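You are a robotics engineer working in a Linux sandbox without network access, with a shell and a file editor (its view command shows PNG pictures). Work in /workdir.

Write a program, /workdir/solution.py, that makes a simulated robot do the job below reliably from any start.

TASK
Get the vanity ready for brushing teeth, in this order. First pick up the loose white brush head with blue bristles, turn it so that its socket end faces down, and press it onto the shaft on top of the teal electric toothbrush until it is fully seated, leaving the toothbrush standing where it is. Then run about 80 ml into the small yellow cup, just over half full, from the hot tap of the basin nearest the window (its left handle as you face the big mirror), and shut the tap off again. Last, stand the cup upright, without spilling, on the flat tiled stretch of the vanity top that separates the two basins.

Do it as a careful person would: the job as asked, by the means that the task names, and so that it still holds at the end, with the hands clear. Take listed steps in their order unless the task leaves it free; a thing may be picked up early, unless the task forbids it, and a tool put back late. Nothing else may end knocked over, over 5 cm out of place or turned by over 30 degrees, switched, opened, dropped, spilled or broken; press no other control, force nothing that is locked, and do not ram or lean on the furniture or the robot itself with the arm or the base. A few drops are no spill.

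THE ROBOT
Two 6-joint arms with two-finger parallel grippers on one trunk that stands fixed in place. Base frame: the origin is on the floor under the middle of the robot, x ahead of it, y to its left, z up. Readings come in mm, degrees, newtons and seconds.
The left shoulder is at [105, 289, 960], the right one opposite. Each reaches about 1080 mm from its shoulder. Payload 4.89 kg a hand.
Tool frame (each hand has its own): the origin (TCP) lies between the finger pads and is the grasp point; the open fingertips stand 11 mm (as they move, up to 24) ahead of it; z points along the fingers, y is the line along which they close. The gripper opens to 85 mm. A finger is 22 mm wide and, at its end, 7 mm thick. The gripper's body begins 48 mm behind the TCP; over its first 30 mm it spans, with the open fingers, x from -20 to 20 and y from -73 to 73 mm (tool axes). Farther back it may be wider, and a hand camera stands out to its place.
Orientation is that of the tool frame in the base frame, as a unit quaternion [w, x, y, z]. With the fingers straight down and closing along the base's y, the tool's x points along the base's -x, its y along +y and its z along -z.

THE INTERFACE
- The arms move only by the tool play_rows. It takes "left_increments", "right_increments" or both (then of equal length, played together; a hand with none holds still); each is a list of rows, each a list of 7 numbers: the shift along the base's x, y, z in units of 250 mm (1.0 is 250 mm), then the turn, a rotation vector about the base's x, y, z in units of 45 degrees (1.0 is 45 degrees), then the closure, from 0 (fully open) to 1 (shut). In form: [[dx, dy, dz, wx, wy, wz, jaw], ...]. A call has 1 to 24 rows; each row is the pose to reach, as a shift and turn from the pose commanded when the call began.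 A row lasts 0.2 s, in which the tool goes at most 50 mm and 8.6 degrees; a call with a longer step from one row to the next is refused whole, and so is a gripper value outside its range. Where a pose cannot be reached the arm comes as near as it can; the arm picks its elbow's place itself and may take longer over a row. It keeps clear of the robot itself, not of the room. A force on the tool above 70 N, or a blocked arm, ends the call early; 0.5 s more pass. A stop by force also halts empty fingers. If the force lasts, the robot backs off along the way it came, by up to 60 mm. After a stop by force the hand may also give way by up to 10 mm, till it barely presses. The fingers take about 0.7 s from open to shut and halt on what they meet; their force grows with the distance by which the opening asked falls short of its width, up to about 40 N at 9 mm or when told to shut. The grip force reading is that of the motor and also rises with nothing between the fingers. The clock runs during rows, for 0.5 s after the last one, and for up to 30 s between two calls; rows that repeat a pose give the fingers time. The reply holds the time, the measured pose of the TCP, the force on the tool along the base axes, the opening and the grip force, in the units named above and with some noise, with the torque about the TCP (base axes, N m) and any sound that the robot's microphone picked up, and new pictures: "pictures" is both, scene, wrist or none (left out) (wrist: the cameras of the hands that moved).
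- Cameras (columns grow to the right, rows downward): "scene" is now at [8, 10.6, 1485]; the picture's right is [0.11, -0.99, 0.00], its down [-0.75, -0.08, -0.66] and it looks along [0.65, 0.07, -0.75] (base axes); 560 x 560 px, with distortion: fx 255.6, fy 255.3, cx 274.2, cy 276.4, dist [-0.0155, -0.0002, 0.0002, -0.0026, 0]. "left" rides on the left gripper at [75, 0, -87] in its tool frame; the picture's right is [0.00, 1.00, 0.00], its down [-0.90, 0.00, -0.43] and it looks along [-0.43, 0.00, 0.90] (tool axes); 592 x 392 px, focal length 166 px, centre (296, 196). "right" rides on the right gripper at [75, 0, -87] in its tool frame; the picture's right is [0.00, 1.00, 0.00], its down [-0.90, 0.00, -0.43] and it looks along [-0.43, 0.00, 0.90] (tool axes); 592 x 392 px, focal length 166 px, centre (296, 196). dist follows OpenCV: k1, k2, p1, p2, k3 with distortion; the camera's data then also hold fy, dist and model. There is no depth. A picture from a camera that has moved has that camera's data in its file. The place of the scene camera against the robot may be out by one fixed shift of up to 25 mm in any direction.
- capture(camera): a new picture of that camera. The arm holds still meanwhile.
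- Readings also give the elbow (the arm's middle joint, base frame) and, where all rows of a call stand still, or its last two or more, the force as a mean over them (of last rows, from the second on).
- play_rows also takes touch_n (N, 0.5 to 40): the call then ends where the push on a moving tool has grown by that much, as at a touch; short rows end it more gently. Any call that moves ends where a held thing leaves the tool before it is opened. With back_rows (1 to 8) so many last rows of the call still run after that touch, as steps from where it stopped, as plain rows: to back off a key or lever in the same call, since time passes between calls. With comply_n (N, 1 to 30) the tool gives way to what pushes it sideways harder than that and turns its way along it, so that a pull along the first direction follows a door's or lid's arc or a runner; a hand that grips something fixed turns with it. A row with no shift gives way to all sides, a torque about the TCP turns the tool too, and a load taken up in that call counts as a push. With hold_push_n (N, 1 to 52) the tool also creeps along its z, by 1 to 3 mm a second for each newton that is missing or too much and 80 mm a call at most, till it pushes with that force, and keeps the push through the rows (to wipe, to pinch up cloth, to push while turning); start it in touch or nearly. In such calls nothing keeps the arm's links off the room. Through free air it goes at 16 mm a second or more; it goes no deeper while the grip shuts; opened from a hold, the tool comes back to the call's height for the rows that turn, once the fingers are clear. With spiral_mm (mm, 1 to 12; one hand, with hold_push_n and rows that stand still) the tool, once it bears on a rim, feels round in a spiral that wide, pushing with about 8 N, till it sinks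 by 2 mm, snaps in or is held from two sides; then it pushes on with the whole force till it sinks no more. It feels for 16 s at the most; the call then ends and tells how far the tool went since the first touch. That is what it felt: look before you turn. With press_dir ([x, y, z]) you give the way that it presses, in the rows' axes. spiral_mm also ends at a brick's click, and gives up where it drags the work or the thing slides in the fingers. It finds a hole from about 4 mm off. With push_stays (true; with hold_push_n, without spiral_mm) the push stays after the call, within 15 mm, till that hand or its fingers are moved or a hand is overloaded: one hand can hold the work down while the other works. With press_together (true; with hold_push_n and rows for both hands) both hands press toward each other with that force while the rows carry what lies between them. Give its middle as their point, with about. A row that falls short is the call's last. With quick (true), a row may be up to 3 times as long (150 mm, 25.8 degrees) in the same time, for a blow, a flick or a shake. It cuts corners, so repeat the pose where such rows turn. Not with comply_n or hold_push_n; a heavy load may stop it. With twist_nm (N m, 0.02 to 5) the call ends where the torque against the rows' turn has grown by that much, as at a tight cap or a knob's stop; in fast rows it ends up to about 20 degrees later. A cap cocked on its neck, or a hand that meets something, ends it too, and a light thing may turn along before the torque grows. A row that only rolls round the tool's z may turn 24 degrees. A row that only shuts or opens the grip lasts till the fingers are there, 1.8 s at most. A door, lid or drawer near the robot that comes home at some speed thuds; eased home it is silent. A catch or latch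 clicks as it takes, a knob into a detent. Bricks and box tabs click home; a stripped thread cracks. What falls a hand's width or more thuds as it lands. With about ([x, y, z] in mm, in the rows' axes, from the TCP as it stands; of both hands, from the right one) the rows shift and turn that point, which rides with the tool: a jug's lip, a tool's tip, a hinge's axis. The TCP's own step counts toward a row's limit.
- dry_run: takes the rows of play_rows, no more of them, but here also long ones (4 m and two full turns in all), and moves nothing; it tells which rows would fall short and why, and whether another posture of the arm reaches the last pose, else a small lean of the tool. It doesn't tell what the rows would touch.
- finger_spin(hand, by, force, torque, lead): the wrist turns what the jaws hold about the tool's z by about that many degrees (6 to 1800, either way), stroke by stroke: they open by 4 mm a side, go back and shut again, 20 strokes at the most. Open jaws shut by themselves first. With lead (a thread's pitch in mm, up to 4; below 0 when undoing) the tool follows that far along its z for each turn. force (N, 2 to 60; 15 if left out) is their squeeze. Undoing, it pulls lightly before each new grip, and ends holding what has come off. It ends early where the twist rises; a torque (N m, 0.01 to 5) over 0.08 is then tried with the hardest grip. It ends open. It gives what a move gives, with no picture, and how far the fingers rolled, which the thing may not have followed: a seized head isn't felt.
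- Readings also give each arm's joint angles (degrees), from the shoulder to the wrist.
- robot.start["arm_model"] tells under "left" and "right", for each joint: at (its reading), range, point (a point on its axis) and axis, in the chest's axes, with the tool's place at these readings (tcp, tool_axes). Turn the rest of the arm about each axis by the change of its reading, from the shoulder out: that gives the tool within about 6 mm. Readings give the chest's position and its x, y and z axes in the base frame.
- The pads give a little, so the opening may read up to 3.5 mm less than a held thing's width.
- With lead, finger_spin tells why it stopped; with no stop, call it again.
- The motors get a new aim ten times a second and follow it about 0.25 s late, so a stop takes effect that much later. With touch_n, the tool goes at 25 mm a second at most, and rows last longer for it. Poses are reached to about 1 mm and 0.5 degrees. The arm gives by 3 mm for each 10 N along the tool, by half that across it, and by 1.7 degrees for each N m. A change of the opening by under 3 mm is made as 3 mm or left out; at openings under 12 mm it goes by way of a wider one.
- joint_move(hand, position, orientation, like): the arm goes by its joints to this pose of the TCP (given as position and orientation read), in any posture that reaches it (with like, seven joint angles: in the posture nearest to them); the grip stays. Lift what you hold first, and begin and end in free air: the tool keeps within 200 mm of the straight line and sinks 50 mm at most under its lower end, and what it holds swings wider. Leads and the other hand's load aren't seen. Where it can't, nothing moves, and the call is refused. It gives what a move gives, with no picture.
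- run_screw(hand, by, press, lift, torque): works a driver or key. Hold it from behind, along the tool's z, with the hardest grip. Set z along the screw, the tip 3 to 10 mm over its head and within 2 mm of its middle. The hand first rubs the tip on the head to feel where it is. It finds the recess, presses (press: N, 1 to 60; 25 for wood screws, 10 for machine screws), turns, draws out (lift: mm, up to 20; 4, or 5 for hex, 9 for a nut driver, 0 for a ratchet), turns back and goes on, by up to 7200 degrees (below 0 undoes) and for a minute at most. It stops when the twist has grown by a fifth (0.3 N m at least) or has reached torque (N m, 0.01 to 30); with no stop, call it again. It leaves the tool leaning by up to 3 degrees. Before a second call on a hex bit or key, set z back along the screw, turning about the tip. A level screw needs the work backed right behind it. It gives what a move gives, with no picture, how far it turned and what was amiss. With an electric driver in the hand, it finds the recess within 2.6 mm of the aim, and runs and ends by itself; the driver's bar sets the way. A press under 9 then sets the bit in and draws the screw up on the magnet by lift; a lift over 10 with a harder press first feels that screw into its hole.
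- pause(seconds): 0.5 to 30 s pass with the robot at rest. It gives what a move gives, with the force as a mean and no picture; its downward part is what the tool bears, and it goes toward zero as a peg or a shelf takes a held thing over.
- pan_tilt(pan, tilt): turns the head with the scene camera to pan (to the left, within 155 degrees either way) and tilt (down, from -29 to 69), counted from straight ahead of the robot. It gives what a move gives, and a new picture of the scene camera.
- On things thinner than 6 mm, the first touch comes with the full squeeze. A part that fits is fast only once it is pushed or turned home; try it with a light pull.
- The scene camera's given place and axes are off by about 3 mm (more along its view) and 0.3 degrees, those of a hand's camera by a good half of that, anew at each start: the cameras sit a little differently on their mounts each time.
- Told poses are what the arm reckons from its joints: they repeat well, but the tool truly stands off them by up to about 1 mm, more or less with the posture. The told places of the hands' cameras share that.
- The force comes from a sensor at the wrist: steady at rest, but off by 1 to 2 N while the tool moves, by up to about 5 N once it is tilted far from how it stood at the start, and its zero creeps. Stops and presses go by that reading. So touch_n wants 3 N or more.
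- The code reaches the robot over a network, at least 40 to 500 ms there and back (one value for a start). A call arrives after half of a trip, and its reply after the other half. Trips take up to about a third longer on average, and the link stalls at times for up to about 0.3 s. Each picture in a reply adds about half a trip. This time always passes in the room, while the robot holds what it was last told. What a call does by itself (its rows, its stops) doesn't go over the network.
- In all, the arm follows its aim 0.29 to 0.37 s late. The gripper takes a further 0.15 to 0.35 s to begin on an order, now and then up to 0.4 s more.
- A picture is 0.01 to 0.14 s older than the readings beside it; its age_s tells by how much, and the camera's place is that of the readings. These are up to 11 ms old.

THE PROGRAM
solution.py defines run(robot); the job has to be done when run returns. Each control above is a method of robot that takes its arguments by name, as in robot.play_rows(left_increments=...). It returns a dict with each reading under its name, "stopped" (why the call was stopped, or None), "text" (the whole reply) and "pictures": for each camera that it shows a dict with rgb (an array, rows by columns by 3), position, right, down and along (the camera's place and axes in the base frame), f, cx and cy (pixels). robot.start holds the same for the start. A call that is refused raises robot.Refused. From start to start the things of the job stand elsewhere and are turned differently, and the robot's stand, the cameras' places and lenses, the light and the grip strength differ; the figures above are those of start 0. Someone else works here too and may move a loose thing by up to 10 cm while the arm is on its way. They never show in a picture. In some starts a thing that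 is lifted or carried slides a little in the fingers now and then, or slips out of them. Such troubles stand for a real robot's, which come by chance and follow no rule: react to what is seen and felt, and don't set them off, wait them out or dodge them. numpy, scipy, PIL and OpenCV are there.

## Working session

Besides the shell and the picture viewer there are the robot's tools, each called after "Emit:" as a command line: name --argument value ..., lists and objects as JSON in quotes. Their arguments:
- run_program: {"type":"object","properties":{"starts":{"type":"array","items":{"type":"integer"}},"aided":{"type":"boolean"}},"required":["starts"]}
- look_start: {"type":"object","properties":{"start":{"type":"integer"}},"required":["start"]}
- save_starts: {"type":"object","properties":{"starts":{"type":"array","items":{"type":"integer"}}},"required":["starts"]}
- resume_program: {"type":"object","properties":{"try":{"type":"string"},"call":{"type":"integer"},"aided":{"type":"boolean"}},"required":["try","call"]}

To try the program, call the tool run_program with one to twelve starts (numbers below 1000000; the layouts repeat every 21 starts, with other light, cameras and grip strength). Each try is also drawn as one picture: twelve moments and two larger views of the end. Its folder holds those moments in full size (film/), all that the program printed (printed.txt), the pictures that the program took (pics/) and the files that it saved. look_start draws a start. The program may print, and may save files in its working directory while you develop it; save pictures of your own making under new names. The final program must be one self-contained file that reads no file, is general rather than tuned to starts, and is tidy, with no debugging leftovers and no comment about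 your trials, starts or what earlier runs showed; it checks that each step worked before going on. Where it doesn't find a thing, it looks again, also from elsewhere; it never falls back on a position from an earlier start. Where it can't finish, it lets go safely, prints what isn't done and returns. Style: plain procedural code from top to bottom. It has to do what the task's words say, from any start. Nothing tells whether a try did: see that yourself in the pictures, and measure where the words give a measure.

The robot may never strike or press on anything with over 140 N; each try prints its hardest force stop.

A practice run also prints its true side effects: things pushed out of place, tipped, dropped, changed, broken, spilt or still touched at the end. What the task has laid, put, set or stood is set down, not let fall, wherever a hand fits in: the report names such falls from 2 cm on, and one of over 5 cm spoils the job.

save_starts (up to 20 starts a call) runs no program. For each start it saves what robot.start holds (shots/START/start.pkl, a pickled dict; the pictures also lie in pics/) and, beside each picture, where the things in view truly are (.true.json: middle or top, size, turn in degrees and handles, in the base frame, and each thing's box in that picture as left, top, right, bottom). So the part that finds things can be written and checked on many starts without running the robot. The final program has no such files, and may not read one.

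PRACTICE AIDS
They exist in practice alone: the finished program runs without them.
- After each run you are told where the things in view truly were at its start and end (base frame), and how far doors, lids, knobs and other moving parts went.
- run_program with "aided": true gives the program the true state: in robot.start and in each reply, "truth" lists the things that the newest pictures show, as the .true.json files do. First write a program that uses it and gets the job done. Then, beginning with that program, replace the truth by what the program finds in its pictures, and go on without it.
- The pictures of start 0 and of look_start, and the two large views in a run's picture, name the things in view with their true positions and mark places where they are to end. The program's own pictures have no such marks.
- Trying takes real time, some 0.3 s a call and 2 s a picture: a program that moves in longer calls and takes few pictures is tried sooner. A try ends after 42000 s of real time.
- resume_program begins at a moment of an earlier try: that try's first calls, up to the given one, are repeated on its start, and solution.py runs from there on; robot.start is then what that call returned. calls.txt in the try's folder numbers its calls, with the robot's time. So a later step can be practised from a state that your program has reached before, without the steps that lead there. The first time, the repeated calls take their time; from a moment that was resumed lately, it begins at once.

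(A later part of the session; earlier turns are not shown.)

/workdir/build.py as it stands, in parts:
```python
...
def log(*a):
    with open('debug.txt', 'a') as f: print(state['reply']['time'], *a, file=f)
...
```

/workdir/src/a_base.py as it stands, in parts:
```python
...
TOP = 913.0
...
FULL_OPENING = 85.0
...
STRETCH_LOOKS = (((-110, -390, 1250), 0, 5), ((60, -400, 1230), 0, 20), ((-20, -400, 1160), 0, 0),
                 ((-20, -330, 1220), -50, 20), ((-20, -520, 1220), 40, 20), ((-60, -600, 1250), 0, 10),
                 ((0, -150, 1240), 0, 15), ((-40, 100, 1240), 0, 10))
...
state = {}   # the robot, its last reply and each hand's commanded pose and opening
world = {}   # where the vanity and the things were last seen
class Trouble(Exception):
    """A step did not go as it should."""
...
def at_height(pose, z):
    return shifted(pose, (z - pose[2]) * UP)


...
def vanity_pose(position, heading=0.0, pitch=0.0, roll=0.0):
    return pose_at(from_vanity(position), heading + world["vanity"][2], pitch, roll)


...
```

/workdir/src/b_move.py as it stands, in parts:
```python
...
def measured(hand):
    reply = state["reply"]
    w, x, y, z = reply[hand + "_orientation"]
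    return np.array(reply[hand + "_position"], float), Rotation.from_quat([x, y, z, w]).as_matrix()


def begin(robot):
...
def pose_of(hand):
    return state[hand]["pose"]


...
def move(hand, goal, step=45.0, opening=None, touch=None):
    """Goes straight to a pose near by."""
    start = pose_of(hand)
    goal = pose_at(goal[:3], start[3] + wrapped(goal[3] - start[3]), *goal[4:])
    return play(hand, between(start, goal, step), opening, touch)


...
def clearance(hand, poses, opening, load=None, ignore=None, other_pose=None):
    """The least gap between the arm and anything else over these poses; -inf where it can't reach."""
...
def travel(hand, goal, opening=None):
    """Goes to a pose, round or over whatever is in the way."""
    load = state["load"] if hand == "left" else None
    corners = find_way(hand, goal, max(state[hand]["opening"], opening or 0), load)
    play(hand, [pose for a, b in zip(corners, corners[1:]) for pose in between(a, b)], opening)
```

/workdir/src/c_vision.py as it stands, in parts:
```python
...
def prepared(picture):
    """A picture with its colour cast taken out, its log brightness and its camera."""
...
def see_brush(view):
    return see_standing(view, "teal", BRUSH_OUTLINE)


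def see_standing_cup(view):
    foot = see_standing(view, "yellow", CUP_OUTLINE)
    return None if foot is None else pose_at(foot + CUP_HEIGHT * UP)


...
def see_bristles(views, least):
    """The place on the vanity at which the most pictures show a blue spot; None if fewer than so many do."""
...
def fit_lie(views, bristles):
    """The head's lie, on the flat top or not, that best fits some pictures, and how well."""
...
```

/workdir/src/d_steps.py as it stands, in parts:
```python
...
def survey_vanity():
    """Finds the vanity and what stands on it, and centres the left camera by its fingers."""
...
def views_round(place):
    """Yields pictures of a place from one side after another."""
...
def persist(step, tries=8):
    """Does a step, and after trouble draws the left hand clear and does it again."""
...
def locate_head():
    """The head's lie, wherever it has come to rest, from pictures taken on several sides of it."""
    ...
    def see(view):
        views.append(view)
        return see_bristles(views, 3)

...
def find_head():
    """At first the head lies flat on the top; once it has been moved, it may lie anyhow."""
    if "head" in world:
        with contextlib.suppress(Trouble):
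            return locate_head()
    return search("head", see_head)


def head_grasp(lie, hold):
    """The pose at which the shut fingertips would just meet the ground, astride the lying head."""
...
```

```bash
cd /workdir && sed -n 1,400p src/d_steps.py
```

```text
# ---------------------------------------------------------------- looking about

def look(hand="left"):
    """Takes a picture with a hand's camera, and notes where it shows the toothbrush and the cup."""
    view = prepared(state["robot"].capture(camera=hand)["pictures"][hand])
    view["position"] -= state[hand]["camera_aside"] * measured(hand)[1][:, 1]
    if "vanity" in world:
        found = {"brush": see_brush(view), "cup": see_standing_cup(view)}
        view["found"] = {name: place for name, place in found.items() if place is not None}
        world.update(view["found"])
    return view


def right_rest():
    """Out of the left arm's way, with the right camera on the stretch."""
    return pose_at(RIGHT_REST, 35, 25)


def survey_vanity():
    """Finds the vanity and what stands on it, and centres the left camera by its fingers."""
    move("right", at_height(pose_of("right"), RIGHT_REST[2]))
    move("right", right_rest())
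    for place in FIRST_LOOKS:
        move("left", pose_at(place), opening=FULL_OPENING)
        views = [look()]
        frame = see_vanity(views[0])
        if frame is not None:
            break
    else:
        raise Trouble("the basin was not found")
    world["vanity"] = frame
    asides = [fingers_aside(views[0], "left")]
    for place, heading, pitch in STRETCH_LOOKS[:2]:
        move("left", vanity_pose(place, heading, pitch))
        views.append(look())
        asides.append(fingers_aside(views[-1], "left"))
    log('fingers', asides)  # DEBUG
    state["left"]["camera_aside"] = np.median([aside for aside in asides if aside is not None] or [0.0])
    world["clutter"] = see_clutter(views + [look("right")])


def search(name, see):
    """Looks for a thing from one place after another, beginning near where it was last."""
    looks = [vanity_pose(*spot) for spot in STRETCH_LOOKS]
    if name in world:
        looks.sort(key=lambda pose: np.linalg.norm(pose[:2] - world[name][:2]))
    for pose in looks:
        if clearance("left", [pose], FULL_OPENING) > 5:
            travel("left", pose, FULL_OPENING)
            found = see(look())
            if found is not None:
                world[name] = found
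                return found
    raise Trouble("the %s was not found" % name)


def views_round(place):
    """Yields pictures of a place from one side after another."""
    for offset in ((-110, -130, 0), (-190, 0, -30), (-110, 130, 0), (-110, 0, 60), (-200, -130, 0), (-200, 130, 0)):
        pose = pose_placing(CAMERA_MOUNT, np.r_[place[:2], TOP + 270] + offset, 0, 20)
        if clearance("left", [pose], FULL_OPENING) > 10:
            travel("left", pose, FULL_OPENING)
            yield look()


# ---------------------------------------------------------------- holding

def take_hold(name, opening, least, most, balls):
    set_fingers(opening)
    log('   grip', name, width(), state['reply']['left_finger_force'])  # DEBUG
    if not least < width() < most:
        raise Trouble("the fingers did not close on the " + name)
    state.update(load_name=name, load=balls, load_width=width())


def holds(name):
    if state["load_name"] and abs(width() - state["load_width"]) > 5:
        world[state["load_name"]] = at_height(pose_of("left"), TOP)
        state.update(load_name=None, load=None)
    return state["load_name"] == name


def lift(height):
    name = state["load_name"]
    move("left", shifted(pose_of("left"), height * UP), step=5)
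    if not holds(name):
        raise Trouble("the %s did not come along" % name)


def let_go(opening):
    state.update(load_name=None, load=None)
    set_fingers(opening)


def put_down(grasp, opening):
    """Carries the load to where the hand would have this pose, lowers it onto the top, lets go and draws back."""
    travel("left", shifted(grasp, 15 * UP))
    if not move("left", shifted(grasp, -18 * UP), step=2.5, touch=4):
        raise Trouble("the %s did not meet the top" % state["load_name"])
    log('   set down', pose_of('left')[2] - grasp[2])  # DEBUG
    let_go(opening)
    move("left", backed_off(pose_of("left"), 30), step=8)
    move("left", backed_off(grasp, 90), step=25)


def free_places(near):
    """Places on the flat top where a thing may be put for a while, nearest first."""
    places = from_vanity([[*place, TOP] for place in PARKING_PLACES + GOAL_PLACES])
    return sorted(places, key=lambda place: np.linalg.norm((place - near[:3])[:2]))


def all_headings(near):
    return sorted(range(-150, 151, 30), key=lambda heading: abs(heading - near))


def draw_clear():
    """Backs the left hand away from whatever it was at, keeping a load that it still has."""
    if not holds("cup") and (not holds("head") or state["seated"]):
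        let_go(min(FULL_OPENING, width() + 30))
        move("left", backed_off(pose_of("left"), 40), step=10)
    move("left", shifted(pose_of("left"), 30 * UP), step=10, touch=10)


def persist(step, tries=8):
    """Does a step, and after trouble draws the left hand clear and does it again."""
    for _ in range(tries):
        try:
            return step()
        except Trouble as trouble:
            print("Trouble:", trouble)
        with contextlib.suppress(Trouble):
            draw_clear()
    raise Trouble("the trouble lasts")


# ---------------------------------------------------------------- taking the cup

def cup_grasp(cup, slant=CUP_SLANT):
    """The hand's pose on the cup: at its rim, or lower on it the more the fingers come from its bottom."""
    return backed_off(cup, -np.interp(abs(slant), (50, 130), (0, 50))) + [0, 0, 0, 0, slant, 0]


def cup_balls(slant):
    cup = pose_at(np.zeros(3))
    grasp = cup_grasp(cup, slant)
    return np.c_[(np.outer([16, 46], -UP) - grasp[:3]) @ tool_axes(grasp), [34, 27]]


def room_at_cup(cup, slant=CUP_SLANT):
    """The gap round the open hand at a cup with this pose, and on its way to and from it."""
    grasp = cup_grasp(cup, slant)
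    return min(clearance("left", [backed_off(grasp, back) for back in (90, 45, 0)], FULL_OPENING, None, "cup"),
               clearance("left", [shifted(grasp, z * UP) for z in (10, 30)], 66.0, cup_balls(slant), "cup"))


def upright_poses(rim):
    """The poses that an upright cup may be given, one for each heading that the hand may come from."""
    headings = (-20, -35, -5, -50, 10, -65, -80, 25, -95, 40, -110, 55, 70)
    return [pose_at(rim, heading + world["vanity"][2]) for heading in headings]


def locate_cup():
    """The cup's pose, standing or fallen, from pictures taken on three sides of it."""
    cup, sights = search("cup", see_cup), []
    middle = backed_off(cup, -CUP_HEIGHT / 2)[:3]
    for view in views_round(middle):
        outline = cup_outline(view, cup)
        if outline is not None and fit_cup([(view, outline)], middle)[1] > 0.88:
            sights.append((view, outline))
        if len(sights) == 3:
            break
    if len(sights) > 1:
        cup, fit = fit_cup(sights, middle)
        if fit > 0.83:
            world["cup"] = cup
            return cup
    raise Trouble("the cup is not seen well enough")


def take_cup(cup, slant=CUP_SLANT):
    """Closes in on the cup, looking twice on the way, grips it and lifts it a little."""
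    travel("left", backed_off(cup_grasp(cup, slant), 90), FULL_OPENING)
    for back in (90, 35):
        move("left", backed_off(cup_grasp(cup, slant), back), step=20)
        before, cup = cup, see_cup_again(look(), cup)
        if cup is None or np.linalg.norm(cup - before) > 20:
            raise Trouble("the cup is no longer where it was")
    move("left", backed_off(cup_grasp(cup, slant), 30))
    if move("left", cup_grasp(cup, slant), step=4, touch=5):
        raise Trouble("a finger met the cup")
    take_hold("cup", 50.0 if slant == CUP_SLANT else 36.0, 44, 69, cup_balls(slant))
    state["slant"] = slant
    lift(15)


def pick_cup():
    cup = roomiest(upright_poses(world["cup"][:3]), room_at_cup)
    if cup is None:
        raise Trouble("there is no room for the hand at the cup")
    take_cup(cup)


def put_cup(options):
    """Sets the held cup down in the first of these poses that has room."""
    def gap_of(cup):
        return min(room_at_cup(cup, slant) for slant in (state["slant"], np.copysign(35, state["slant"])))

    cup = roomiest(options, gap_of)
    if cup is None:
        raise Trouble("there is no room to set the cup down")
    put_down(cup_grasp(cup, state["slant"]), FULL_OPENING)
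    world["cup"] = cup


def stand_cup(places):
    """Stands the held cup on one of these places of the vanity's frame, and makes sure that it stands."""
    put_cup([cup for place in places for cup in upright_poses(from_vanity([*place, TOP + CUP_HEIGHT]))])
    cup = world["cup"]
    seen = see_cup_again(look(), cup)
    if seen is None or np.linalg.norm(seen - cup) > 20:
        raise Trouble("the cup is not seen standing where it was set down")


def rest_cup():
    """Stands the cup down near the hand, or where its hold doesn't allow that, lays it ready for a better one."""
    slant, hand = state["slant"], pose_of("left")
    rests = ((0.0, CUP_HEIGHT), (-np.copysign(CUP_LYING, slant), CUP_OUTLINE[-1][1]))
    put_cup([pose_at(place + height * UP, heading, pitch) for pitch, height in rests if abs(slant + pitch) < 88
             for place in free_places(hand) for heading in all_headings(hand[3])])


def ready_cup():
    """Finds the cup, and moves it till it stands on the flat top with room for the hand."""
    for _ in range(5):
        cup = locate_cup()
        x, y, _ = to_vanity(cup[:3])
        aspects = [cup, pose_at(cup[:3], wrapped(cup[3] + 180), -cup[4])]
        if abs(cup[4]) < 17:
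            aspects = upright_poses(cup[:3])
            if np.hypot(x / BASIN_RADII[0], y / BASIN_RADII[1]) > 1 and max(map(room_at_cup, aspects)) > 3:
                world["cup"] = pose_at([*cup[:2], TOP + CUP_HEIGHT])
                return
        elif abs(cup[4]) > 163:
            aspects = [pose_at(cup[:3], heading, -180) for heading in all_headings(0)]
        options = [(aspect, pitch - aspect[4]) for aspect in aspects for pitch in range(-60, 61, 15)]
        options = [(aspect, slant) for aspect, slant in options if abs(slant) < 140]
        options.sort(key=lambda option: abs(abs(option[1]) - 40))
        hold = roomiest(options, lambda option: room_at_cup(*option), 12.0)
        if hold is None:
            raise Trouble("there is no room for the hand at the cup")
        log('   cup hold', *hold)  # DEBUG
        take_cup(*hold)
        rest_cup()
    raise Trouble("the cup does not come to stand")


# ---------------------------------------------------------------- the brush head

def locate_head():
    """The head's lie, wherever it has come to rest, from pictures taken on several sides of it."""
    views = []

    def see(view):
        views.append(view)
        return see_bristles(views, 3)

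    near = list(itertools.islice(views_round(search("head", see) + 60 * direction(0)), 4))
    bristles = see_bristles(near, 2)
    if bristles is not None:
        lie, fit = fit_lie(near, bristles)
        if fit > 0.5:
            return lie
    raise Trouble("the head is not seen well enough")


def find_head():
    """At first the head lies flat on the top; once it has been moved, it may lie anyhow."""
    if "head" in world:
        with contextlib.suppress(Trouble):
            return locate_head()
    return search("head", see_head)


def head_grasp(lie, hold):
    """The pose at which the shut fingertips would just meet the ground, astride the lying head."""
    distance, flip, pitch, _ = hold
    lean = np.radians(abs(pitch))
    depth = 24 - (HEAD_RADIUS - 11 * np.sin(lean)) / np.cos(lean)
    return pose_placing([0, 0, depth], lie[:3] + distance * head_axis(lie), wrapped(lie[3] + flip),
                        pitch - lie[4] if flip else pitch + lie[4])


def room_at_head(lie, hold, load=None, ignore=None):
    poses = [shifted(head_grasp(lie, hold), z * UP) for z in (100, 50, 15 if ignore else 0)]
    return clearance("left", poses, hold[3] + 4, load, ignore)


def choose_hold(lie):
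    """A hold on the head with room all round, else one at which the fingers may graze a cloth or the basin."""
    flat = lie[2] == HEAD_LEVEL
    hold = roomiest((FITTING_HOLDS if flat else ()) + OTHER_HOLDS, lambda hold: room_at_head(lie, hold), 4.0)
    if hold is None:
        grazing = [hold for hold in OTHER_HOLDS if room_at_head(lie, hold, ignore="low") > 0]
        hold = max(grazing, key=lambda hold: room_at_head(lie, hold) - abs(hold[2]) / 4, default=None)
    return hold


def clear_cup_from(lie):
    """Parks the cup if it is what keeps the hand from the head."""
    if "cup" not in world or np.linalg.norm(world["cup"][:2] - lie[:2]) > 180:
        raise Trouble("there is no room for the hand at the head")
    ready_cup()
    pick_cup()
    stand_cup([place for place in PARKING_PLACES + GOAL_PLACES
               if np.linalg.norm(from_vanity([*place, 0])[:2] - lie[:2]) > 200])


def take_head(lie, hold):
    """Closes in on the head, looking twice on the way, grips it and notes its socket in the tool frame."""
    opening = hold[3]
    travel("left", shifted(head_grasp(lie, hold), 100 * UP), opening + 4)
    for height in (100, 35):
        move("left", shifted(head_grasp(lie, hold), height * UP), step=20)
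        before, lie = lie, see_head(look(), lie[2], lie[4])
        if lie is None or np.abs(wrapped(lie - before)).max() > 15:
            raise Trouble("the head is no longer where it was")
    grasp = head_grasp(lie, hold)
    move("left", shifted(grasp, 22 * UP), step=10, opening=opening)
    move("left", shifted(grasp, -5 * UP), step=2.5, touch=4)
    log('   touched', pose_of('left')[2] - grasp[2], measured('left')[0][2] - grasp[2])  # DEBUG
    if pose_of("left")[2] > grasp[2] + 6:
        raise Trouble("the fingers did not get down beside the head")
    move("left", shifted(pose_of("left"), 1.2 * UP))
    set_fingers(0.0)
    if width() > 16.5:   # a finger has caught the bristles
        set_fingers(opening)
        move("left", shifted(pose_of("left"), -5 * head_axis(lie)))
    axes = measured("left")[1]
    socket, along = (lie[:3] - shifted(grasp, UP)[:3]) @ axes * [1, 0, 1], head_axis(lie) @ axes
    take_hold("head", 0.0, 10.5, 16.5, np.array([[*(socket + t * along), 9] for t in range(7, 70, 14)]))
    state.update(socket=socket, hold=hold, upright=90.0 + hold[2])
    lift(20)


def rest_head():
    """Lays the held head down near the hand, where there is room to take it up for fitting."""
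    hold, hand = state["hold"], pose_of("left")
    lies = [np.r_[place + HEAD_RADIUS * UP - HEAD_LENGTH / 2 * direction(heading), heading, 0.0]
            for place in free_places(hand) for heading in (0, -45, 45, -90, 90)]
    lie = roomiest(lies, lambda lie: min(room_at_head(lie, hold, state["load"]), room_at_head(lie, FITTING_HOLDS[0])))
    if lie is None:
        raise Trouble("there is no room to lay the head down")
    put_down(head_grasp(lie, hold), hold[3] + 4)
    world["head"] = lie


def pick_head():
    """Takes the head off the top with a hold that suits the fitting, making room for that if need be."""
    travel("right", right_rest(), FULL_OPENING)
    for _ in range(4):
        lie = find_head()
        hold = choose_hold(lie)
        log('   head hold', lie, hold)  # DEBUG
        if hold is None:
            clear_cup_from(lie)
            continue
        take_head(lie, hold)
        if hold in FITTING_HOLDS:
            return
        rest_head()
    raise Trouble("the head can't be taken as it lies")


def holding_head(place, heading):
    return pose_placing(state["socket"], place, heading, state["upright"])


def socket_place():
    position, axes = measured("left")
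    return position + axes @ state["socket"]


def raise_over_shaft(step):
    rise = SHAFT_TIP + 8 - socket_place()[2]
    move("left", at_height(pose_of("left"), measured("left")[0][2] + rise), step)


def watch_pose(foot, watch):
    return pose_placing(CAMERA_MOUNT, foot - 240 * direction(watch) + 275 * UP, watch, 50)


def showing_place(foot, sight):
    """Where, for the watching camera, the socket stands out against the teal body below its white button."""
    return foot - 60 * sight + 102 * UP


def waiting_place(foot, sight):
    """Where the held head leaves the watching camera a view of the whole toothbrush."""
    return showing_place(foot, sight) + 50 * UP - 35 * np.cross(sight, UP)
```

```bash
cd /workdir && sed -n 400,760p src/d_steps.py
```

```text
def plan_fitting(foot):
    """The headings of the holding and the watching hand."""
    def gap_of(headings):
        watcher, sight, tip = watch_pose(foot, headings[1]), direction(headings[1]), np.r_[foot[:2], SHAFT_TIP]
        places = (waiting_place(foot, sight), showing_place(foot, sight), tip, tip - 20 * UP)
        poses = [holding_head(place, headings[0]) for place in places]
        return min(clearance("left", poses + [backed_off(poses[-1], 60)], 14.0, None, "brush", watcher),
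                   clearance("right", [watcher], 0.0, other_pose=poses[1]))

    yaw = world["vanity"][2]
    options = [(yaw + heading, yaw + heading + apart) for apart in (90, 105, 75)
               for heading in (-45, -55, -35, -65, -25, -75, -15, -5)]
    headings = roomiest(options, gap_of, 15.0)
    if headings is None:
        raise Trouble("there is no room for the hands at the toothbrush")
    return headings


def search_with_right_hand():
    """Finds the toothbrush again while the left hand is full."""
    for y, heading in ((-560, 30), (-620, 0), (-480, 60)):
        pose = vanity_pose([-100, y, 1270], heading, 20)
        if clearance("right", [pose], FULL_OPENING) > 10:
            travel("right", pose, FULL_OPENING)
            if "brush" in look("right")["found"]:
                return
    raise Trouble("the toothbrush was not found")


def watch_brush():
    """Sets the right camera on the toothbrush. Gives the holding hand's heading and the line of sight."""
    for _ in range(4):
        foot = world["brush"]
        heading, watch = plan_fitting(foot)
        if clearance("right", [watch_pose(foot, watch)], 0.0) < 10:
            travel("left", holding_head(waiting_place(foot, direction(watch)), heading))
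        travel("right", watch_pose(foot, watch), 0.0)
        view = look("right")
        if "brush" not in view["found"]:
            search_with_right_hand()
        elif np.linalg.norm(world["brush"] - foot) < 15:
            return heading, sight_line(view, world["brush"])[0]
    raise Trouble("the toothbrush does not stay in one place")


def sight_socket(foot, heading, sight):
    """Shows the held head to the right camera, sets the socket's place right and gives the toothbrush's."""
    ahead, guesses = direction(heading), [12, -24]
    travel("left", holding_head(waiting_place(foot, sight), heading))
    view = look("right")
    aside = brush_aside(view, foot, np.arange(25.0, 100.0))
    if aside is None:
        raise Trouble("the toothbrush is no longer where it was")
    sight, across = sight_line(view, foot)
    foot = foot + aside * across
    for _ in range(9):
        move("left", holding_head(showing_place(foot, sight), heading), step=15)
        seen = head_before_brush(look("right"), socket_place())
        log('   sight', round(aside, 2), seen)  # DEBUG
        if seen is None and not guesses:
            break
        shift, lean, rise = seen or (guesses.pop(0), 0.0, None)
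        state["socket"] += (ahead * shift / (ahead @ across) + (rise or 0.0) * UP) @ measured("left")[1]
        if rise is None or abs(rise) > 4:
            continue
        if abs(lean) > 2.5:
            state["upright"] += lean / (ahead @ across)
        elif abs((socket_place() - foot) @ across) < 1.2:
            return foot
    raise Trouble("the head does not show before the toothbrush")


def sight_shaft(foot, heading, sight):
    """Carries the head over the shaft, and sets the toothbrush's place right by the holding hand's camera."""
    raise_over_shaft(15)
    move("left", holding_head([*foot[:2], SHAFT_TIP + 8], heading), step=15)
    view = look()
    aside = brush_aside(view, foot, np.arange(110.0, 146.0))
    log('   holder', aside, foot, state['socket'], state['upright'])  # DEBUG
    if aside is None:
        raise Trouble("the toothbrush is no longer where it was")
    return foot + sight * aside / (sight @ sight_line(view, foot)[1])


def borne():
    return state["reply"]["left_force"][2]


def listen_for_snap():
    state["seated"] = state["seated"] or "snap" in state["reply"]["text"]


def press_down(force, most_travel):
    """Goes down in small steps till the force is reached, or till one step after the head has snapped home."""
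    listen_for_snap()
    for _ in range(int(most_travel / 2.5)):
        seated = state["seated"]
        move("left", shifted(pose_of("left"), -2.5 * UP))
        log('   push', measured('left')[0][2], state['reply']['left_force'], [l for l in state['reply']['text'].split('\n') if 'heard' in l])  # DEBUG
        listen_for_snap()
        if seated or borne() > force:
            return


def ease_off():
    move("left", at_height(pose_of("left"), measured("left")[0][2]), step=5)


def push_on(foot, heading):
    """Lowers the socket over the shaft, feeling round the aim while it meets the rim, and pushes it down."""
    ring = [direction(heading + angle) for angle in (0, 180, 90, -90, 45, -135, 135, -45)]
    for offset in [0 * UP] + [radius * way for radius in (1.3, 2.5) for way in ring]:
        raise_over_shaft(5)
        steer(state["socket"], foot + offset)
        free = borne()
        if not move("left", shifted(pose_of("left"), -20 * UP), step=1.5, touch=3.5):
            break
        met = socket_place()[2]
        log('   poke', offset, socket_place() - foot - (SHAFT_TIP - TOP) * UP, free, state['reply']['left_force'])  # DEBUG
        press_down(free + 13, 13)
        log('   sank', met - socket_place()[2])  # DEBUG
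        if state["seated"] or socket_place()[2] < met - 3:
            if not state["seated"]:
                press_down(free + 34, 20)
            ease_off()
            return
    raise Trouble("the socket did not find the shaft")


def press_from_above(foot, heading):
    """Presses the head that sits on the shaft home with the side of the shut fingers."""
    side = np.array([11.0, 0.0, 6.0])
    home = pose_placing(side, [*foot[:2], SEATED_TOP], heading, 80)
    over = shifted(home, 25 * UP)
    travel("left", backed_off(over, 50), 0.0)
    move("left", over, step=15)
    steer(side, foot)
    free = borne()
    state["head_on"] = move("left", shifted(pose_of("left"), -32 * UP), step=2, touch=4)
    log('   top at', pose_of('left')[2] - home[2], measured('left')[0][2] - home[2])  # DEBUG
    if state["head_on"]:
        press_down(free + 50, 40)
        ease_off()
        log('   proud', pose_of('left')[2] - home[2])  # DEBUG
    move("left", over, step=8)
    move("left", backed_off(over, 60), step=20)
    if not state["seated"]:
        raise Trouble("the head does not go home" if state["head_on"] else "the head is not on the shaft")


def fit_head():
    if holds("cup"):
        rest_cup()
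    if holds("head") and state["hold"] not in FITTING_HOLDS:
        rest_head()
    if "brush" not in world:
        search("brush", see_brush)
    if not holds("head") and not state["head_on"]:
        pick_head()
    heading, sight = watch_brush()
    foot = world["brush"]
    if holds("head"):
        state["head_on"] = False
        foot = sight_shaft(sight_socket(foot, heading, sight), heading, sight)
        state["head_on"] = True
        push_on(foot, heading)
        let_go(45.0)
        move("left", backed_off(pose_of("left"), 60), step=15)
    if not state["seated"]:
        press_from_above(foot, heading)
    if "brush" not in look("right")["found"]:
        raise Trouble("the toothbrush is not seen standing")
    travel("right", right_rest(), FULL_OPENING)


# ---------------------------------------------------------------- the tap

def lever_grasp(angle):
    grip = np.r_[HOT_PIVOT, LEVER_Z + 5] + turn(UP, angle) @ [-2.0, 45.0, 0.0]
    return vanity_pose(grip, angle, 20, 90)


def read_lever():
    """How far the hot lever stands open. While it is untouched, the look sets the vanity's frame right."""
    for place in FAUCET_LOOKS:
        travel("left", vanity_pose(place, 0, 20), FULL_OPENING)
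        view = look()
        if "lever_zero" not in world:
            frame = see_faucet(view)
            if frame is None:
                continue
            world["vanity"] = frame
        angle = see_lever(view)
        if angle is not None:
            state["lever"] = angle - world.setdefault("lever_zero", np.clip(angle, -3, 3))
            return state["lever"]
    raise Trouble("the hot lever was not found")


def turn_lever(start, goal):
    """Turns the hot lever, allowing for how far it has lagged behind the hand. Gives its new angle."""
    def aloft(angle, back, up):
        return shifted(lever_grasp(angle), up * UP - back * direction(world["vanity"][2]))

    start, goal = start + state["lever_lag"], goal + state["lever_lag"]
    travel("left", aloft(start, 40, 120), 60.0)
    move("left", aloft(start, 15, 45))
    move("left", lever_grasp(start), step=12)
    set_fingers(34.0)
    log('   lever grip', start, goal, width(), state['reply']['left_force'])  # DEBUG
    if not 35 < width() < 46:
        raise Trouble("the fingers did not close on the hot lever")
    state.update(tap_open=True, lever=None)
    play("left", [lever_grasp(angle) for angle in np.linspace(start, goal, 2 + int(abs(goal - start) / 3))[1:]])
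    log('   turned', state['reply']['left_force'], state['reply']['left_moment'])  # DEBUG
    set_fingers(60.0)
    move("left", aloft(goal, 15, 45), step=20)
    move("left", aloft(goal, 50, 130))
    angle = read_lever()
    state["lever_lag"] = np.clip(goal - angle, -8, 8)
    return angle


def open_tap():
    angle = read_lever() if state["lever"] is None else state["lever"]
    for _ in range(4):
        if -2.5 < angle - state["trickle"] < 3.5:
            return
        angle = turn_lever(angle, state["trickle"])
    raise Trouble("the hot tap does not open as far as it should")


def shut_tap():
    angle = read_lever()
    for _ in range(3):
        angle = turn_lever(angle, -4.0)
        if angle < 2:
            state.update(tap_open=False, flow=None)
            return
    raise Trouble("the hot tap does not shut")


# ---------------------------------------------------------------- the water

def clock():
    return state["reply"]["time"]


def weigh_stream(amount):
    """Waits with the cup in the stream while it can't have gained over so many ml. Gives the flow in ml a second."""
    began, times, weights = clock() - 0.6, [], []
    while holds("cup"):
        wait(1.0)
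        times.append(clock() - began)
        weights.append(-state["reply"]["left_mean force"][2] * 1000 / 9.81)
        flow = np.polyfit(times, weights, 1)[0] if len(times) > 3 else None
        log('   t', round(times[-1], 1), round(weights[-1], 1), flow)  # DEBUG
        if flow is not None and ((flow + CREEP) * (times[-1] + 1) > amount or times[-1] > 14 and flow < CREEP):
            return flow
    raise Trouble("the cup has slipped from the hand")


def catch_water():
    """Holds the cup in the stream, at last in short dips, till it is full enough. Gives what it holds."""
    under = vanity_pose([STREAM_X, SPOUT_Y, 940], 0, CUP_SLANT)
    beside = vanity_pose([STREAM_X - 50, SPOUT_Y, 940], 0, CUP_SLANT)
    travel("left", beside)
    if state["flow"] is None:
        state["flow"] = 8.0
        if water_in_cup(look()) is None:
            move("left", under, step=15)
            state["flow"] = weigh_stream(66)
            move("left", beside, step=15)
    for _ in range(16):
        wait(1.0)
        volume = water_in_cup(look())
        log('volume', volume, 'flow', state['flow'])  # DEBUG
        if state["flow"] < CREEP or (volume or 0) > WANTED_ML - 3:
            break
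        seconds = (11 if volume is None else min(0.8 * (WANTED_ML - volume), 15)) / state["flow"]
        stay = [under] * int(np.clip((seconds - 0.5) / 0.2, 0, 16))
        play("left", between(beside, under, 13) + stay + between(under, beside, 13))
    return volume or 0.0


def fill_cup():
    open_tap()
    pick_cup()
    state["filled"] = catch_water() > WANTED_ML - 10
    stand_cup(PARKING_PLACES)
    if not state["filled"]:
        state.update(trickle=state["trickle"] + 4, flow=None)
        raise Trouble("too little water comes into the cup")


def serve_cup():
    """Fills the cup, shuts the tap and stands the cup on the stretch, going on from wherever things are."""
    if holds("cup"):
        rest_cup()
    ready_cup()
    if not state["filled"]:
        fill_cup()
    if state["tap_open"]:
        shut_tap()
    pick_cup()
    volume = water_in_cup(look()) or 0.0
    log('volume in hand', volume)  # DEBUG
    state["filled"] = volume > WANTED_ML - 14
    stand_cup(GOAL_PLACES if state["filled"] else PARKING_PLACES)
    if not state["filled"]:
        raise Trouble("the cup has lost its water")
    print("The cup holds about %.0f ml." % volume)


# ---------------------------------------------------------------- the job

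def leave_off():
    """Sets down what the hand holds, shuts the tap and draws both hands clear."""
    if holds("cup"):
        rest_cup()
    if holds("head"):
        rest_head()
    if state["tap_open"]:
        shut_tap()
    travel("right", right_rest(), FULL_OPENING)
    travel("left", vanity_pose(*STRETCH_LOOKS[0]), FULL_OPENING)


def run(robot):
    begin(robot)
    placed = False
    try:
        survey_vanity()
        persist(fit_head)
        persist(serve_cup, 12)
        placed = True
    except (Trouble, robot.Refused) as trouble:
        print("Stopped:", trouble)
    try:
        if "vanity" in world:
            persist(leave_off, 4)
    except (Trouble, robot.Refused) as trouble:
        print("The hands are not clear:", trouble)
    steps = {"fitting the brush head": state["seated"], "filling the cup": state["filled"],
             "shutting the tap": not state["tap_open"], "standing the cup between the basins": placed}
    undone = [step for step, done in steps.items() if not done]
    print("Not done: " + ", ".join(undone) + "." if undone else "Done.")
```

```bash
cd /workdir && cat build.py dev/x_hdrop.py dev/x_true.py dev/x_hrest.py dev/dbg.sh; cat runs/034_start216/calls.txt | cut -c1-200; cat runs/034_start216/printed.txt
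```

```text
import sys,re
s=''.join(open(f'/workdir/src/{n}.py').read() for n in ('a_base','b_move','c_vision','d_steps'))
if len(sys.argv)>1 and sys.argv[1]=='final':
    s=''.join(l for l in s.splitlines(True) if '# DEBUG' not in l)
else:
    s+='''

np.set_printoptions(precision=1, suppress=True, linewidth=200)
def log(*a):
    with open('debug.txt', 'a') as f: print(state['reply']['time'], *a, file=f)
'''
    for extra in sys.argv[1:]: s+=open(extra).read()
open('/workdir/solution.py','w').write(s)
compile(s,'solution.py','exec')

def true_of(name):
    for t in state["reply"].get("truth") or []:
        if name in t["name"]:
            return {k: v for k, v in t.items() if k not in ("box", "name", "size")}

_look = look
def look(hand="left"):
    r = state["robot"].capture(camera=hand)
    state["truth"] = r.get("truth")
    view = prepared(r["pictures"][hand])
    view["position"] -= state[hand]["camera_aside"] * measured(hand)[1][:, 1]
    if "vanity" in world:
        found = {"brush": see_brush(view), "cup": see_standing_cup(view)}
        view["found"] = {name: place for name, place in found.items() if place is not None}
        world.update(view["found"])
    for t in state["truth"] or []:
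        if WATCH in t["name"]:
            log("TRUE", {k: v for k, v in t.items() if k not in ("box", "name", "size", "boxes")})
    return view

WATCH = "toothbrush head"
def run(robot):
    begin(robot)
    survey_vanity()
    for place, heading in DROPS:
        try:
            t0 = clock()
            def again():
                if holds("head") and state["hold"] not in FITTING_HOLDS: rest_head()
                if not holds("head"): pick_head()
            persist(again, 3)
            print("in hand after", round(clock() - t0), state["hold"])
            lie = np.r_[place, heading]
            opts = [head_grasp(lie, state["hold"])]
            pose = shifted(opts[0], 30 * UP)
            if clearance("left", [pose], 20.0, state["load"]) < 0:
                print("cannot drop at", place, heading, clearance("left", [pose], 20.0, state["load"])); continue
            travel("left", pose)
            set_fingers(40.0); wait(1)
            log("DROPPED", place, heading); print("dropped", place, heading)
            holds("head"); draw_clear()
        except Trouble as e:
            print(place, "FAILED", e); return
    persist(fit_head)

def true_of(name):
    for t in state["reply"].get("truth") or []:
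        if name in t["name"]:
            return {k: v for k, v in t.items() if k not in ("box", "name", "size")}

_look = look
def look(hand="left"):
    r = state["robot"].capture(camera=hand)
    state["truth"] = r.get("truth")
    view = prepared(r["pictures"][hand])
    view["position"] -= state[hand]["camera_aside"] * measured(hand)[1][:, 1]
    if "vanity" in world:
        found = {"brush": see_brush(view), "cup": see_standing_cup(view)}
        view["found"] = {name: place for name, place in found.items() if place is not None}
        world.update(view["found"])
    for t in state["truth"] or []:
        if WATCH in t["name"]:
            log("TRUE", {k: v for k, v in t.items() if k not in ("box", "name", "size", "boxes")})
    return view

WATCH = "toothbrush"
def run(robot):
    begin(robot)
    survey_vanity()
    persist(fit_head)

def true_of(name):
    for t in state["reply"].get("truth") or []:
        if name in t["name"]:
            return {k: v for k, v in t.items() if k not in ("box", "name", "size")}

_look = look
def look(hand="left"):
    r = state["robot"].capture(camera=hand)
    state["truth"] = r.get("truth")
    view = prepared(r["pictures"][hand])
    view["position"] -= state[hand]["camera_aside"] * measured(hand)[1][:, 1]
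    if "vanity" in world:
        found = {"brush": see_brush(view), "cup": see_standing_cup(view)}
        view["found"] = {name: place for name, place in found.items() if place is not None}
        world.update(view["found"])
    for t in state["truth"] or []:
        if WATCH in t["name"]:
            log("TRUE", {k: v for k, v in t.items() if k not in ("box", "name", "size", "boxes")})
    return view

WATCH = "toothbrush head"
_press_down = press_down
def weak(force, most):
    global press_down
    if most == 20:
        press_down = _press_down
        return False
    return _press_down(force - 5, most)

def run(robot):
    global press_down
    begin(robot)
    survey_vanity()
    for hold in ((25, 180, 20), (25, 0, -48), (25, 0, 35)):
        lie = search("head", see_head)
        print("lie", lie, "room", room_at_head(lie, hold))
        if room_at_head(lie, hold) < 0:
            continue
        take_head(lie, hold)
        rest_head()
        print("laid", world["head"])
    press_down = weak
    persist(fit_head, 3)
    print(state["seated"])
#!/bin/bash
# usage: dbg.sh run start [pattern]
grep -E "${3:-.}" /workdir/runs/$1_start$2/debug.txt | grep -v "steer\|room\|  teal\|  yellow" | sed 's/np.float64//g; s/stopped in row.*asked; the commanded pose[^[]*//' | sed -E 's/([0-9]\.[0-9]{2})[0-9]+/\1/g' | cut -c1-170
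1 1.8 s play_rows
2 4.7 s play_rows
3 6.9 s play_rows
4 7.0 s capture
5 11.8 s play_rows
6 12.0 s capture
7 13.8 s play_rows
8 13.9 s capture
9 14.3 s capture
10 15.7 s play_rows
11 17.3 s play_rows
12 17.5 s capture
13 19.6 s play_rows
14 20.7 s play_rows
15 20.8 s capture
16 22.7 s play_rows
17 22.8 s capture
18 25.1 s play_rows
19 28.1 s play_rows
20 29.1 s play_rows
21 31.8 s play_rows
22 33.8 s play_rows
23 35.4 s play_rows
24 38.1 s play_rows
25 38.3 s capture
26 40.5 s play_rows
27 42.6 s play_rows
28 44.2 s play_rows
29 46.2 s play_rows
30 49.1 s play_rows
31 50.9 s play_rows
32 51.1 s capture
33 53.5 s play_rows
34 55.2 s play_rows
35 57.2 s play_rows
36 58.2 s play_rows
37 59.5 s play_rows
38 59.6 s capture
39 62.2 s play_rows
40 63.8 s play_rows
41 65.8 s play_rows
42 66.9 s play_rows
43 68.1 s play_rows
44 68.2 s capture
45 70.8 s play_rows
46 72.4 s play_rows
47 74.4 s play_rows
48 75.4 s play_rows
49 76.7 s play_rows
50 76.8 s capture
51 79.4 s play_rows
52 81.0 s play_rows
53 83.0 s play_rows
54 84.1 s play_rows
55 85.3 s play_rows
56 85.5 s capture
57 88.0 s play_rows
58 89.6 s play_rows
59 91.6 s play_rows
60 92.7 s play_rows
61 93.9 s play_rows
62 94.1 s capture
63 96.7 s play_rows
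64 98.3 s play_rows
65 100.4 s play_rows
66 101.4 s play_rows
67 102.7 s play_rows
68 102.8 s capture
69 105.4 s play_rows
70 107.0 s play_rows
71 109.0 s play_rows
72 110.1 s play_rows
73 111.3 s play_rows
Trouble: stopped in row 5 (left hand): the held thing left the tool; the commanded pose is now the measured one
Trouble: there is no room for the hand at the head
Trouble: there is no room for the hand at the head
Trouble: there is no room for the hand at the head
Trouble: there is no room for the hand at the head
Trouble: there is no room for the hand at the head
Trouble: there is no room for the hand at the head
Trouble: there is no room for the hand at the head
Stopped: the trouble lasts
Not done: fitting the brush head, filling the cup, standing the cup between the basins.
```

```bash
cd /workdir && python - <<'EOF'
p='src/d_steps.py'
s=open(p).read()
old=s[s.index('def search(name, see):'):s.index('def views_round(place):')]
new='''def views_about(name):
    """Yields pictures from one place after another, beginning near where a thing was last."""
    looks = [vanity_pose(*spot) for spot in STRETCH_LOOKS]
    if name in world:
        looks.sort(key=lambda pose: np.linalg.norm(pose[:2] - world[name][:2]))
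    for pose in looks:
        if clearance("left", [pose], FULL_OPENING) > 5:
            travel("left", pose, FULL_OPENING)
            yield look()


def search(name, see):
    for view in views_about(name):
        found = see(view)
        if found is not None:
            world[name] = found
            return found
    raise Trouble("the %s was not found" % name)


'''
s=s.replace(old,new)
old=s[s.index('def locate_head():'):s.index('def find_head():')]
new='''def locate_head():
    """The head's lie, wherever it has come to rest, from pictures taken on several sides of it; or None."""
    views, bristles = [], None
    for view in views_about("head"):
        views.append(view)
        bristles = see_bristles(views, 3)
        if bristles is not None:
            views = list(itertools.islice(views_round(bristles + [60, 0, 0]), 4))
            bristles = see_bristles(views, 2)
            break
    if bristles is None:
        return None
    world["head"], fit = fit_lie(views, bristles)
    return world["head"] if fit > 0.5 else None


'''
s=s.replace(old,new)
old=s[s.index('def find_head():'):s.index('def head_grasp(')]
new='''def find_head():
    """At first the head lies flat on the top; once it has been moved, it may lie anyhow."""
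    lie = locate_head() if "head" in world else None
    return search("head", see_head) if lie is None else lie


'''
s=s.replace(old,new)
open(p,'w').write(s)
EOF
cat > dev/x_216.py <<'EOF'

_look = look
def look(hand="left"):
    r = state["robot"].capture(camera=hand)
    state["truth"] = r.get("truth")
    view = prepared(r["pictures"][hand])
    view["position"] -= state[hand]["camera_aside"] * measured(hand)[1][:, 1]
    if "vanity" in world:
        found = {"brush": see_brush(view), "cup": see_standing_cup(view)}
        view["found"] = {name: place for name, place in found.items() if place is not None}
        world.update(view["found"])
    for t in state["truth"] or []:
        if WATCH in t["name"]:
            log("TRUE", {k: v for k, v in t.items() if k not in ("box", "name", "size", "boxes")})
    return view

WATCH = "toothbrush head"
def run(robot):
    begin(robot)
    move("left", at_height(pose_of("left"), 1250), opening=FULL_OPENING)
    survey_vanity()
    world["head"] = vanity_pose([0, -400, TOP])
    persist(fit_head, 4)
    print(state["seated"])
EOF
python build.py dev/x_216.py && ls runs/034_start216/pics | head -30
```

```text
000_left.json
000_left.png
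000_right.json
000_right.png
000_scene.json
000_scene.png
005_left.json
005_left.png
007_left.json
007_left.png
010_left.json
010_left.png
011_right.json
011_right.png
015_left.json
015_left.png
018_left.json
018_left.png
021_left.json
021_left.png
031_right.json
031_right.png
040_left.json
040_left.png
048_left.json
048_left.png
055_left.json
055_left.png
062_left.json
062_left.png
```

Emit:
resume_program --try "034_start216" --call 37 --aided true

```text
start 216: the program ran to its end; ended at 464 s after 248 calls; force stops 0; side effects: none; picture: runs/037_start216/film.png
truly, at the start (base frame, mm): electric toothbrush middle [539.0, 87.0, 996.0], turned 76.0 degrees; rinse cup middle [867.0, 164.0, 948.0], turned 39.0 degrees; vanity top top [720.0, -10.0, 913.0], turned 0.0 degrees; orange cleaning cloth middle [627.0, -51.0, 945.0], its own corners [[594.0, -184.0, 916.0], [742.0, -61.0, 916.0], [684.0, 39.0, 916.0], [494.0, 0.0, 916.0]], 57% lying open; grey cleaning cloth middle [529.0, 387.0, 926.0], its own corners [[425.0, 303.0, 867.0], [670.0, 339.0, 933.0], [667.0, 418.0, 895.0], [413.0, 464.0, 874.0]], 36% lying open; worn toothbrush head middle [615.0, 237.0, 920.0], turned 90.0 degrees
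truly, at the end (base frame, mm): electric toothbrush middle [542.0, 85.0, 996.0], turned 76.0 degrees; rinse cup middle [867.0, 164.0, 948.0], turned 39.0 degrees; vanity top top [720.0, -10.0, 913.0], turned 0.0 degrees; worn toothbrush head middle [539.0, 87.0, 1099.0], turned -114.0 degrees; orange cleaning cloth middle [627.0, -51.0, 945.0], its own corners [[594.0, -184.0, 916.0], [742.0, -61.0, 916.0], [684.0, 39.0, 916.0], [494.0, 0.0, 916.0]], 57% lying open; grey cleaning cloth middle [529.0, 387.0, 926.0], its own corners [[425.0, 303.0, 867.0], [670.0, 339.0, 933.0], [667.0, 418.0, 895.0], [413.0, 464.0, 874.0]], 36% lying open; dish soap bottle lid middle [730.0, -262.0, 1107.0], turned to -0.0 degrees (shut 0.0, open 150.0); dish soap bottle middle [731.0, -262.0, 1008.0], turned -62.0 degrees
truly, parts that move: dish soap bottle lid turns from 0 (shut) to 150 (open) degrees: -0 at the start, -0 to -0 on the way, -0 at the end; window side cold tap turns from 0 (shut) to 80 (open) degrees: 0 at the start, 0 to 0 on the way, 0 at the end; window side drain stopper slides from 0 (shut) to 8 (open) mm: 0 at the start, 0 to 0 on the way, 0 at the end; window side top vanity drawer slides from 0 (shut) to 350 (open) mm: 0 at the start, 0 to 0 on the way, 0 at the end; electric toothbrush start button slides from 0 (shut) to 2 (open) mm: -0 at the start, -0 to -0 on the way, -0 at the end; window side hot tap turns from 0 (shut) to 80 (open) degrees: 0 at the start, 0 to 0 on the way, 0 at the end; window side drain lift rod slides from 0 (shut) to 24 (open) mm: -0 at the start, -0 to -0 on the way, -0 at the end
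Trouble: stopped in row 5 (left hand): the held thing left the tool; the commanded pose is now the measured one
Trouble: stopped in row 9 (left hand): the held thing left the tool; the commanded pose is now the measured one
True
```

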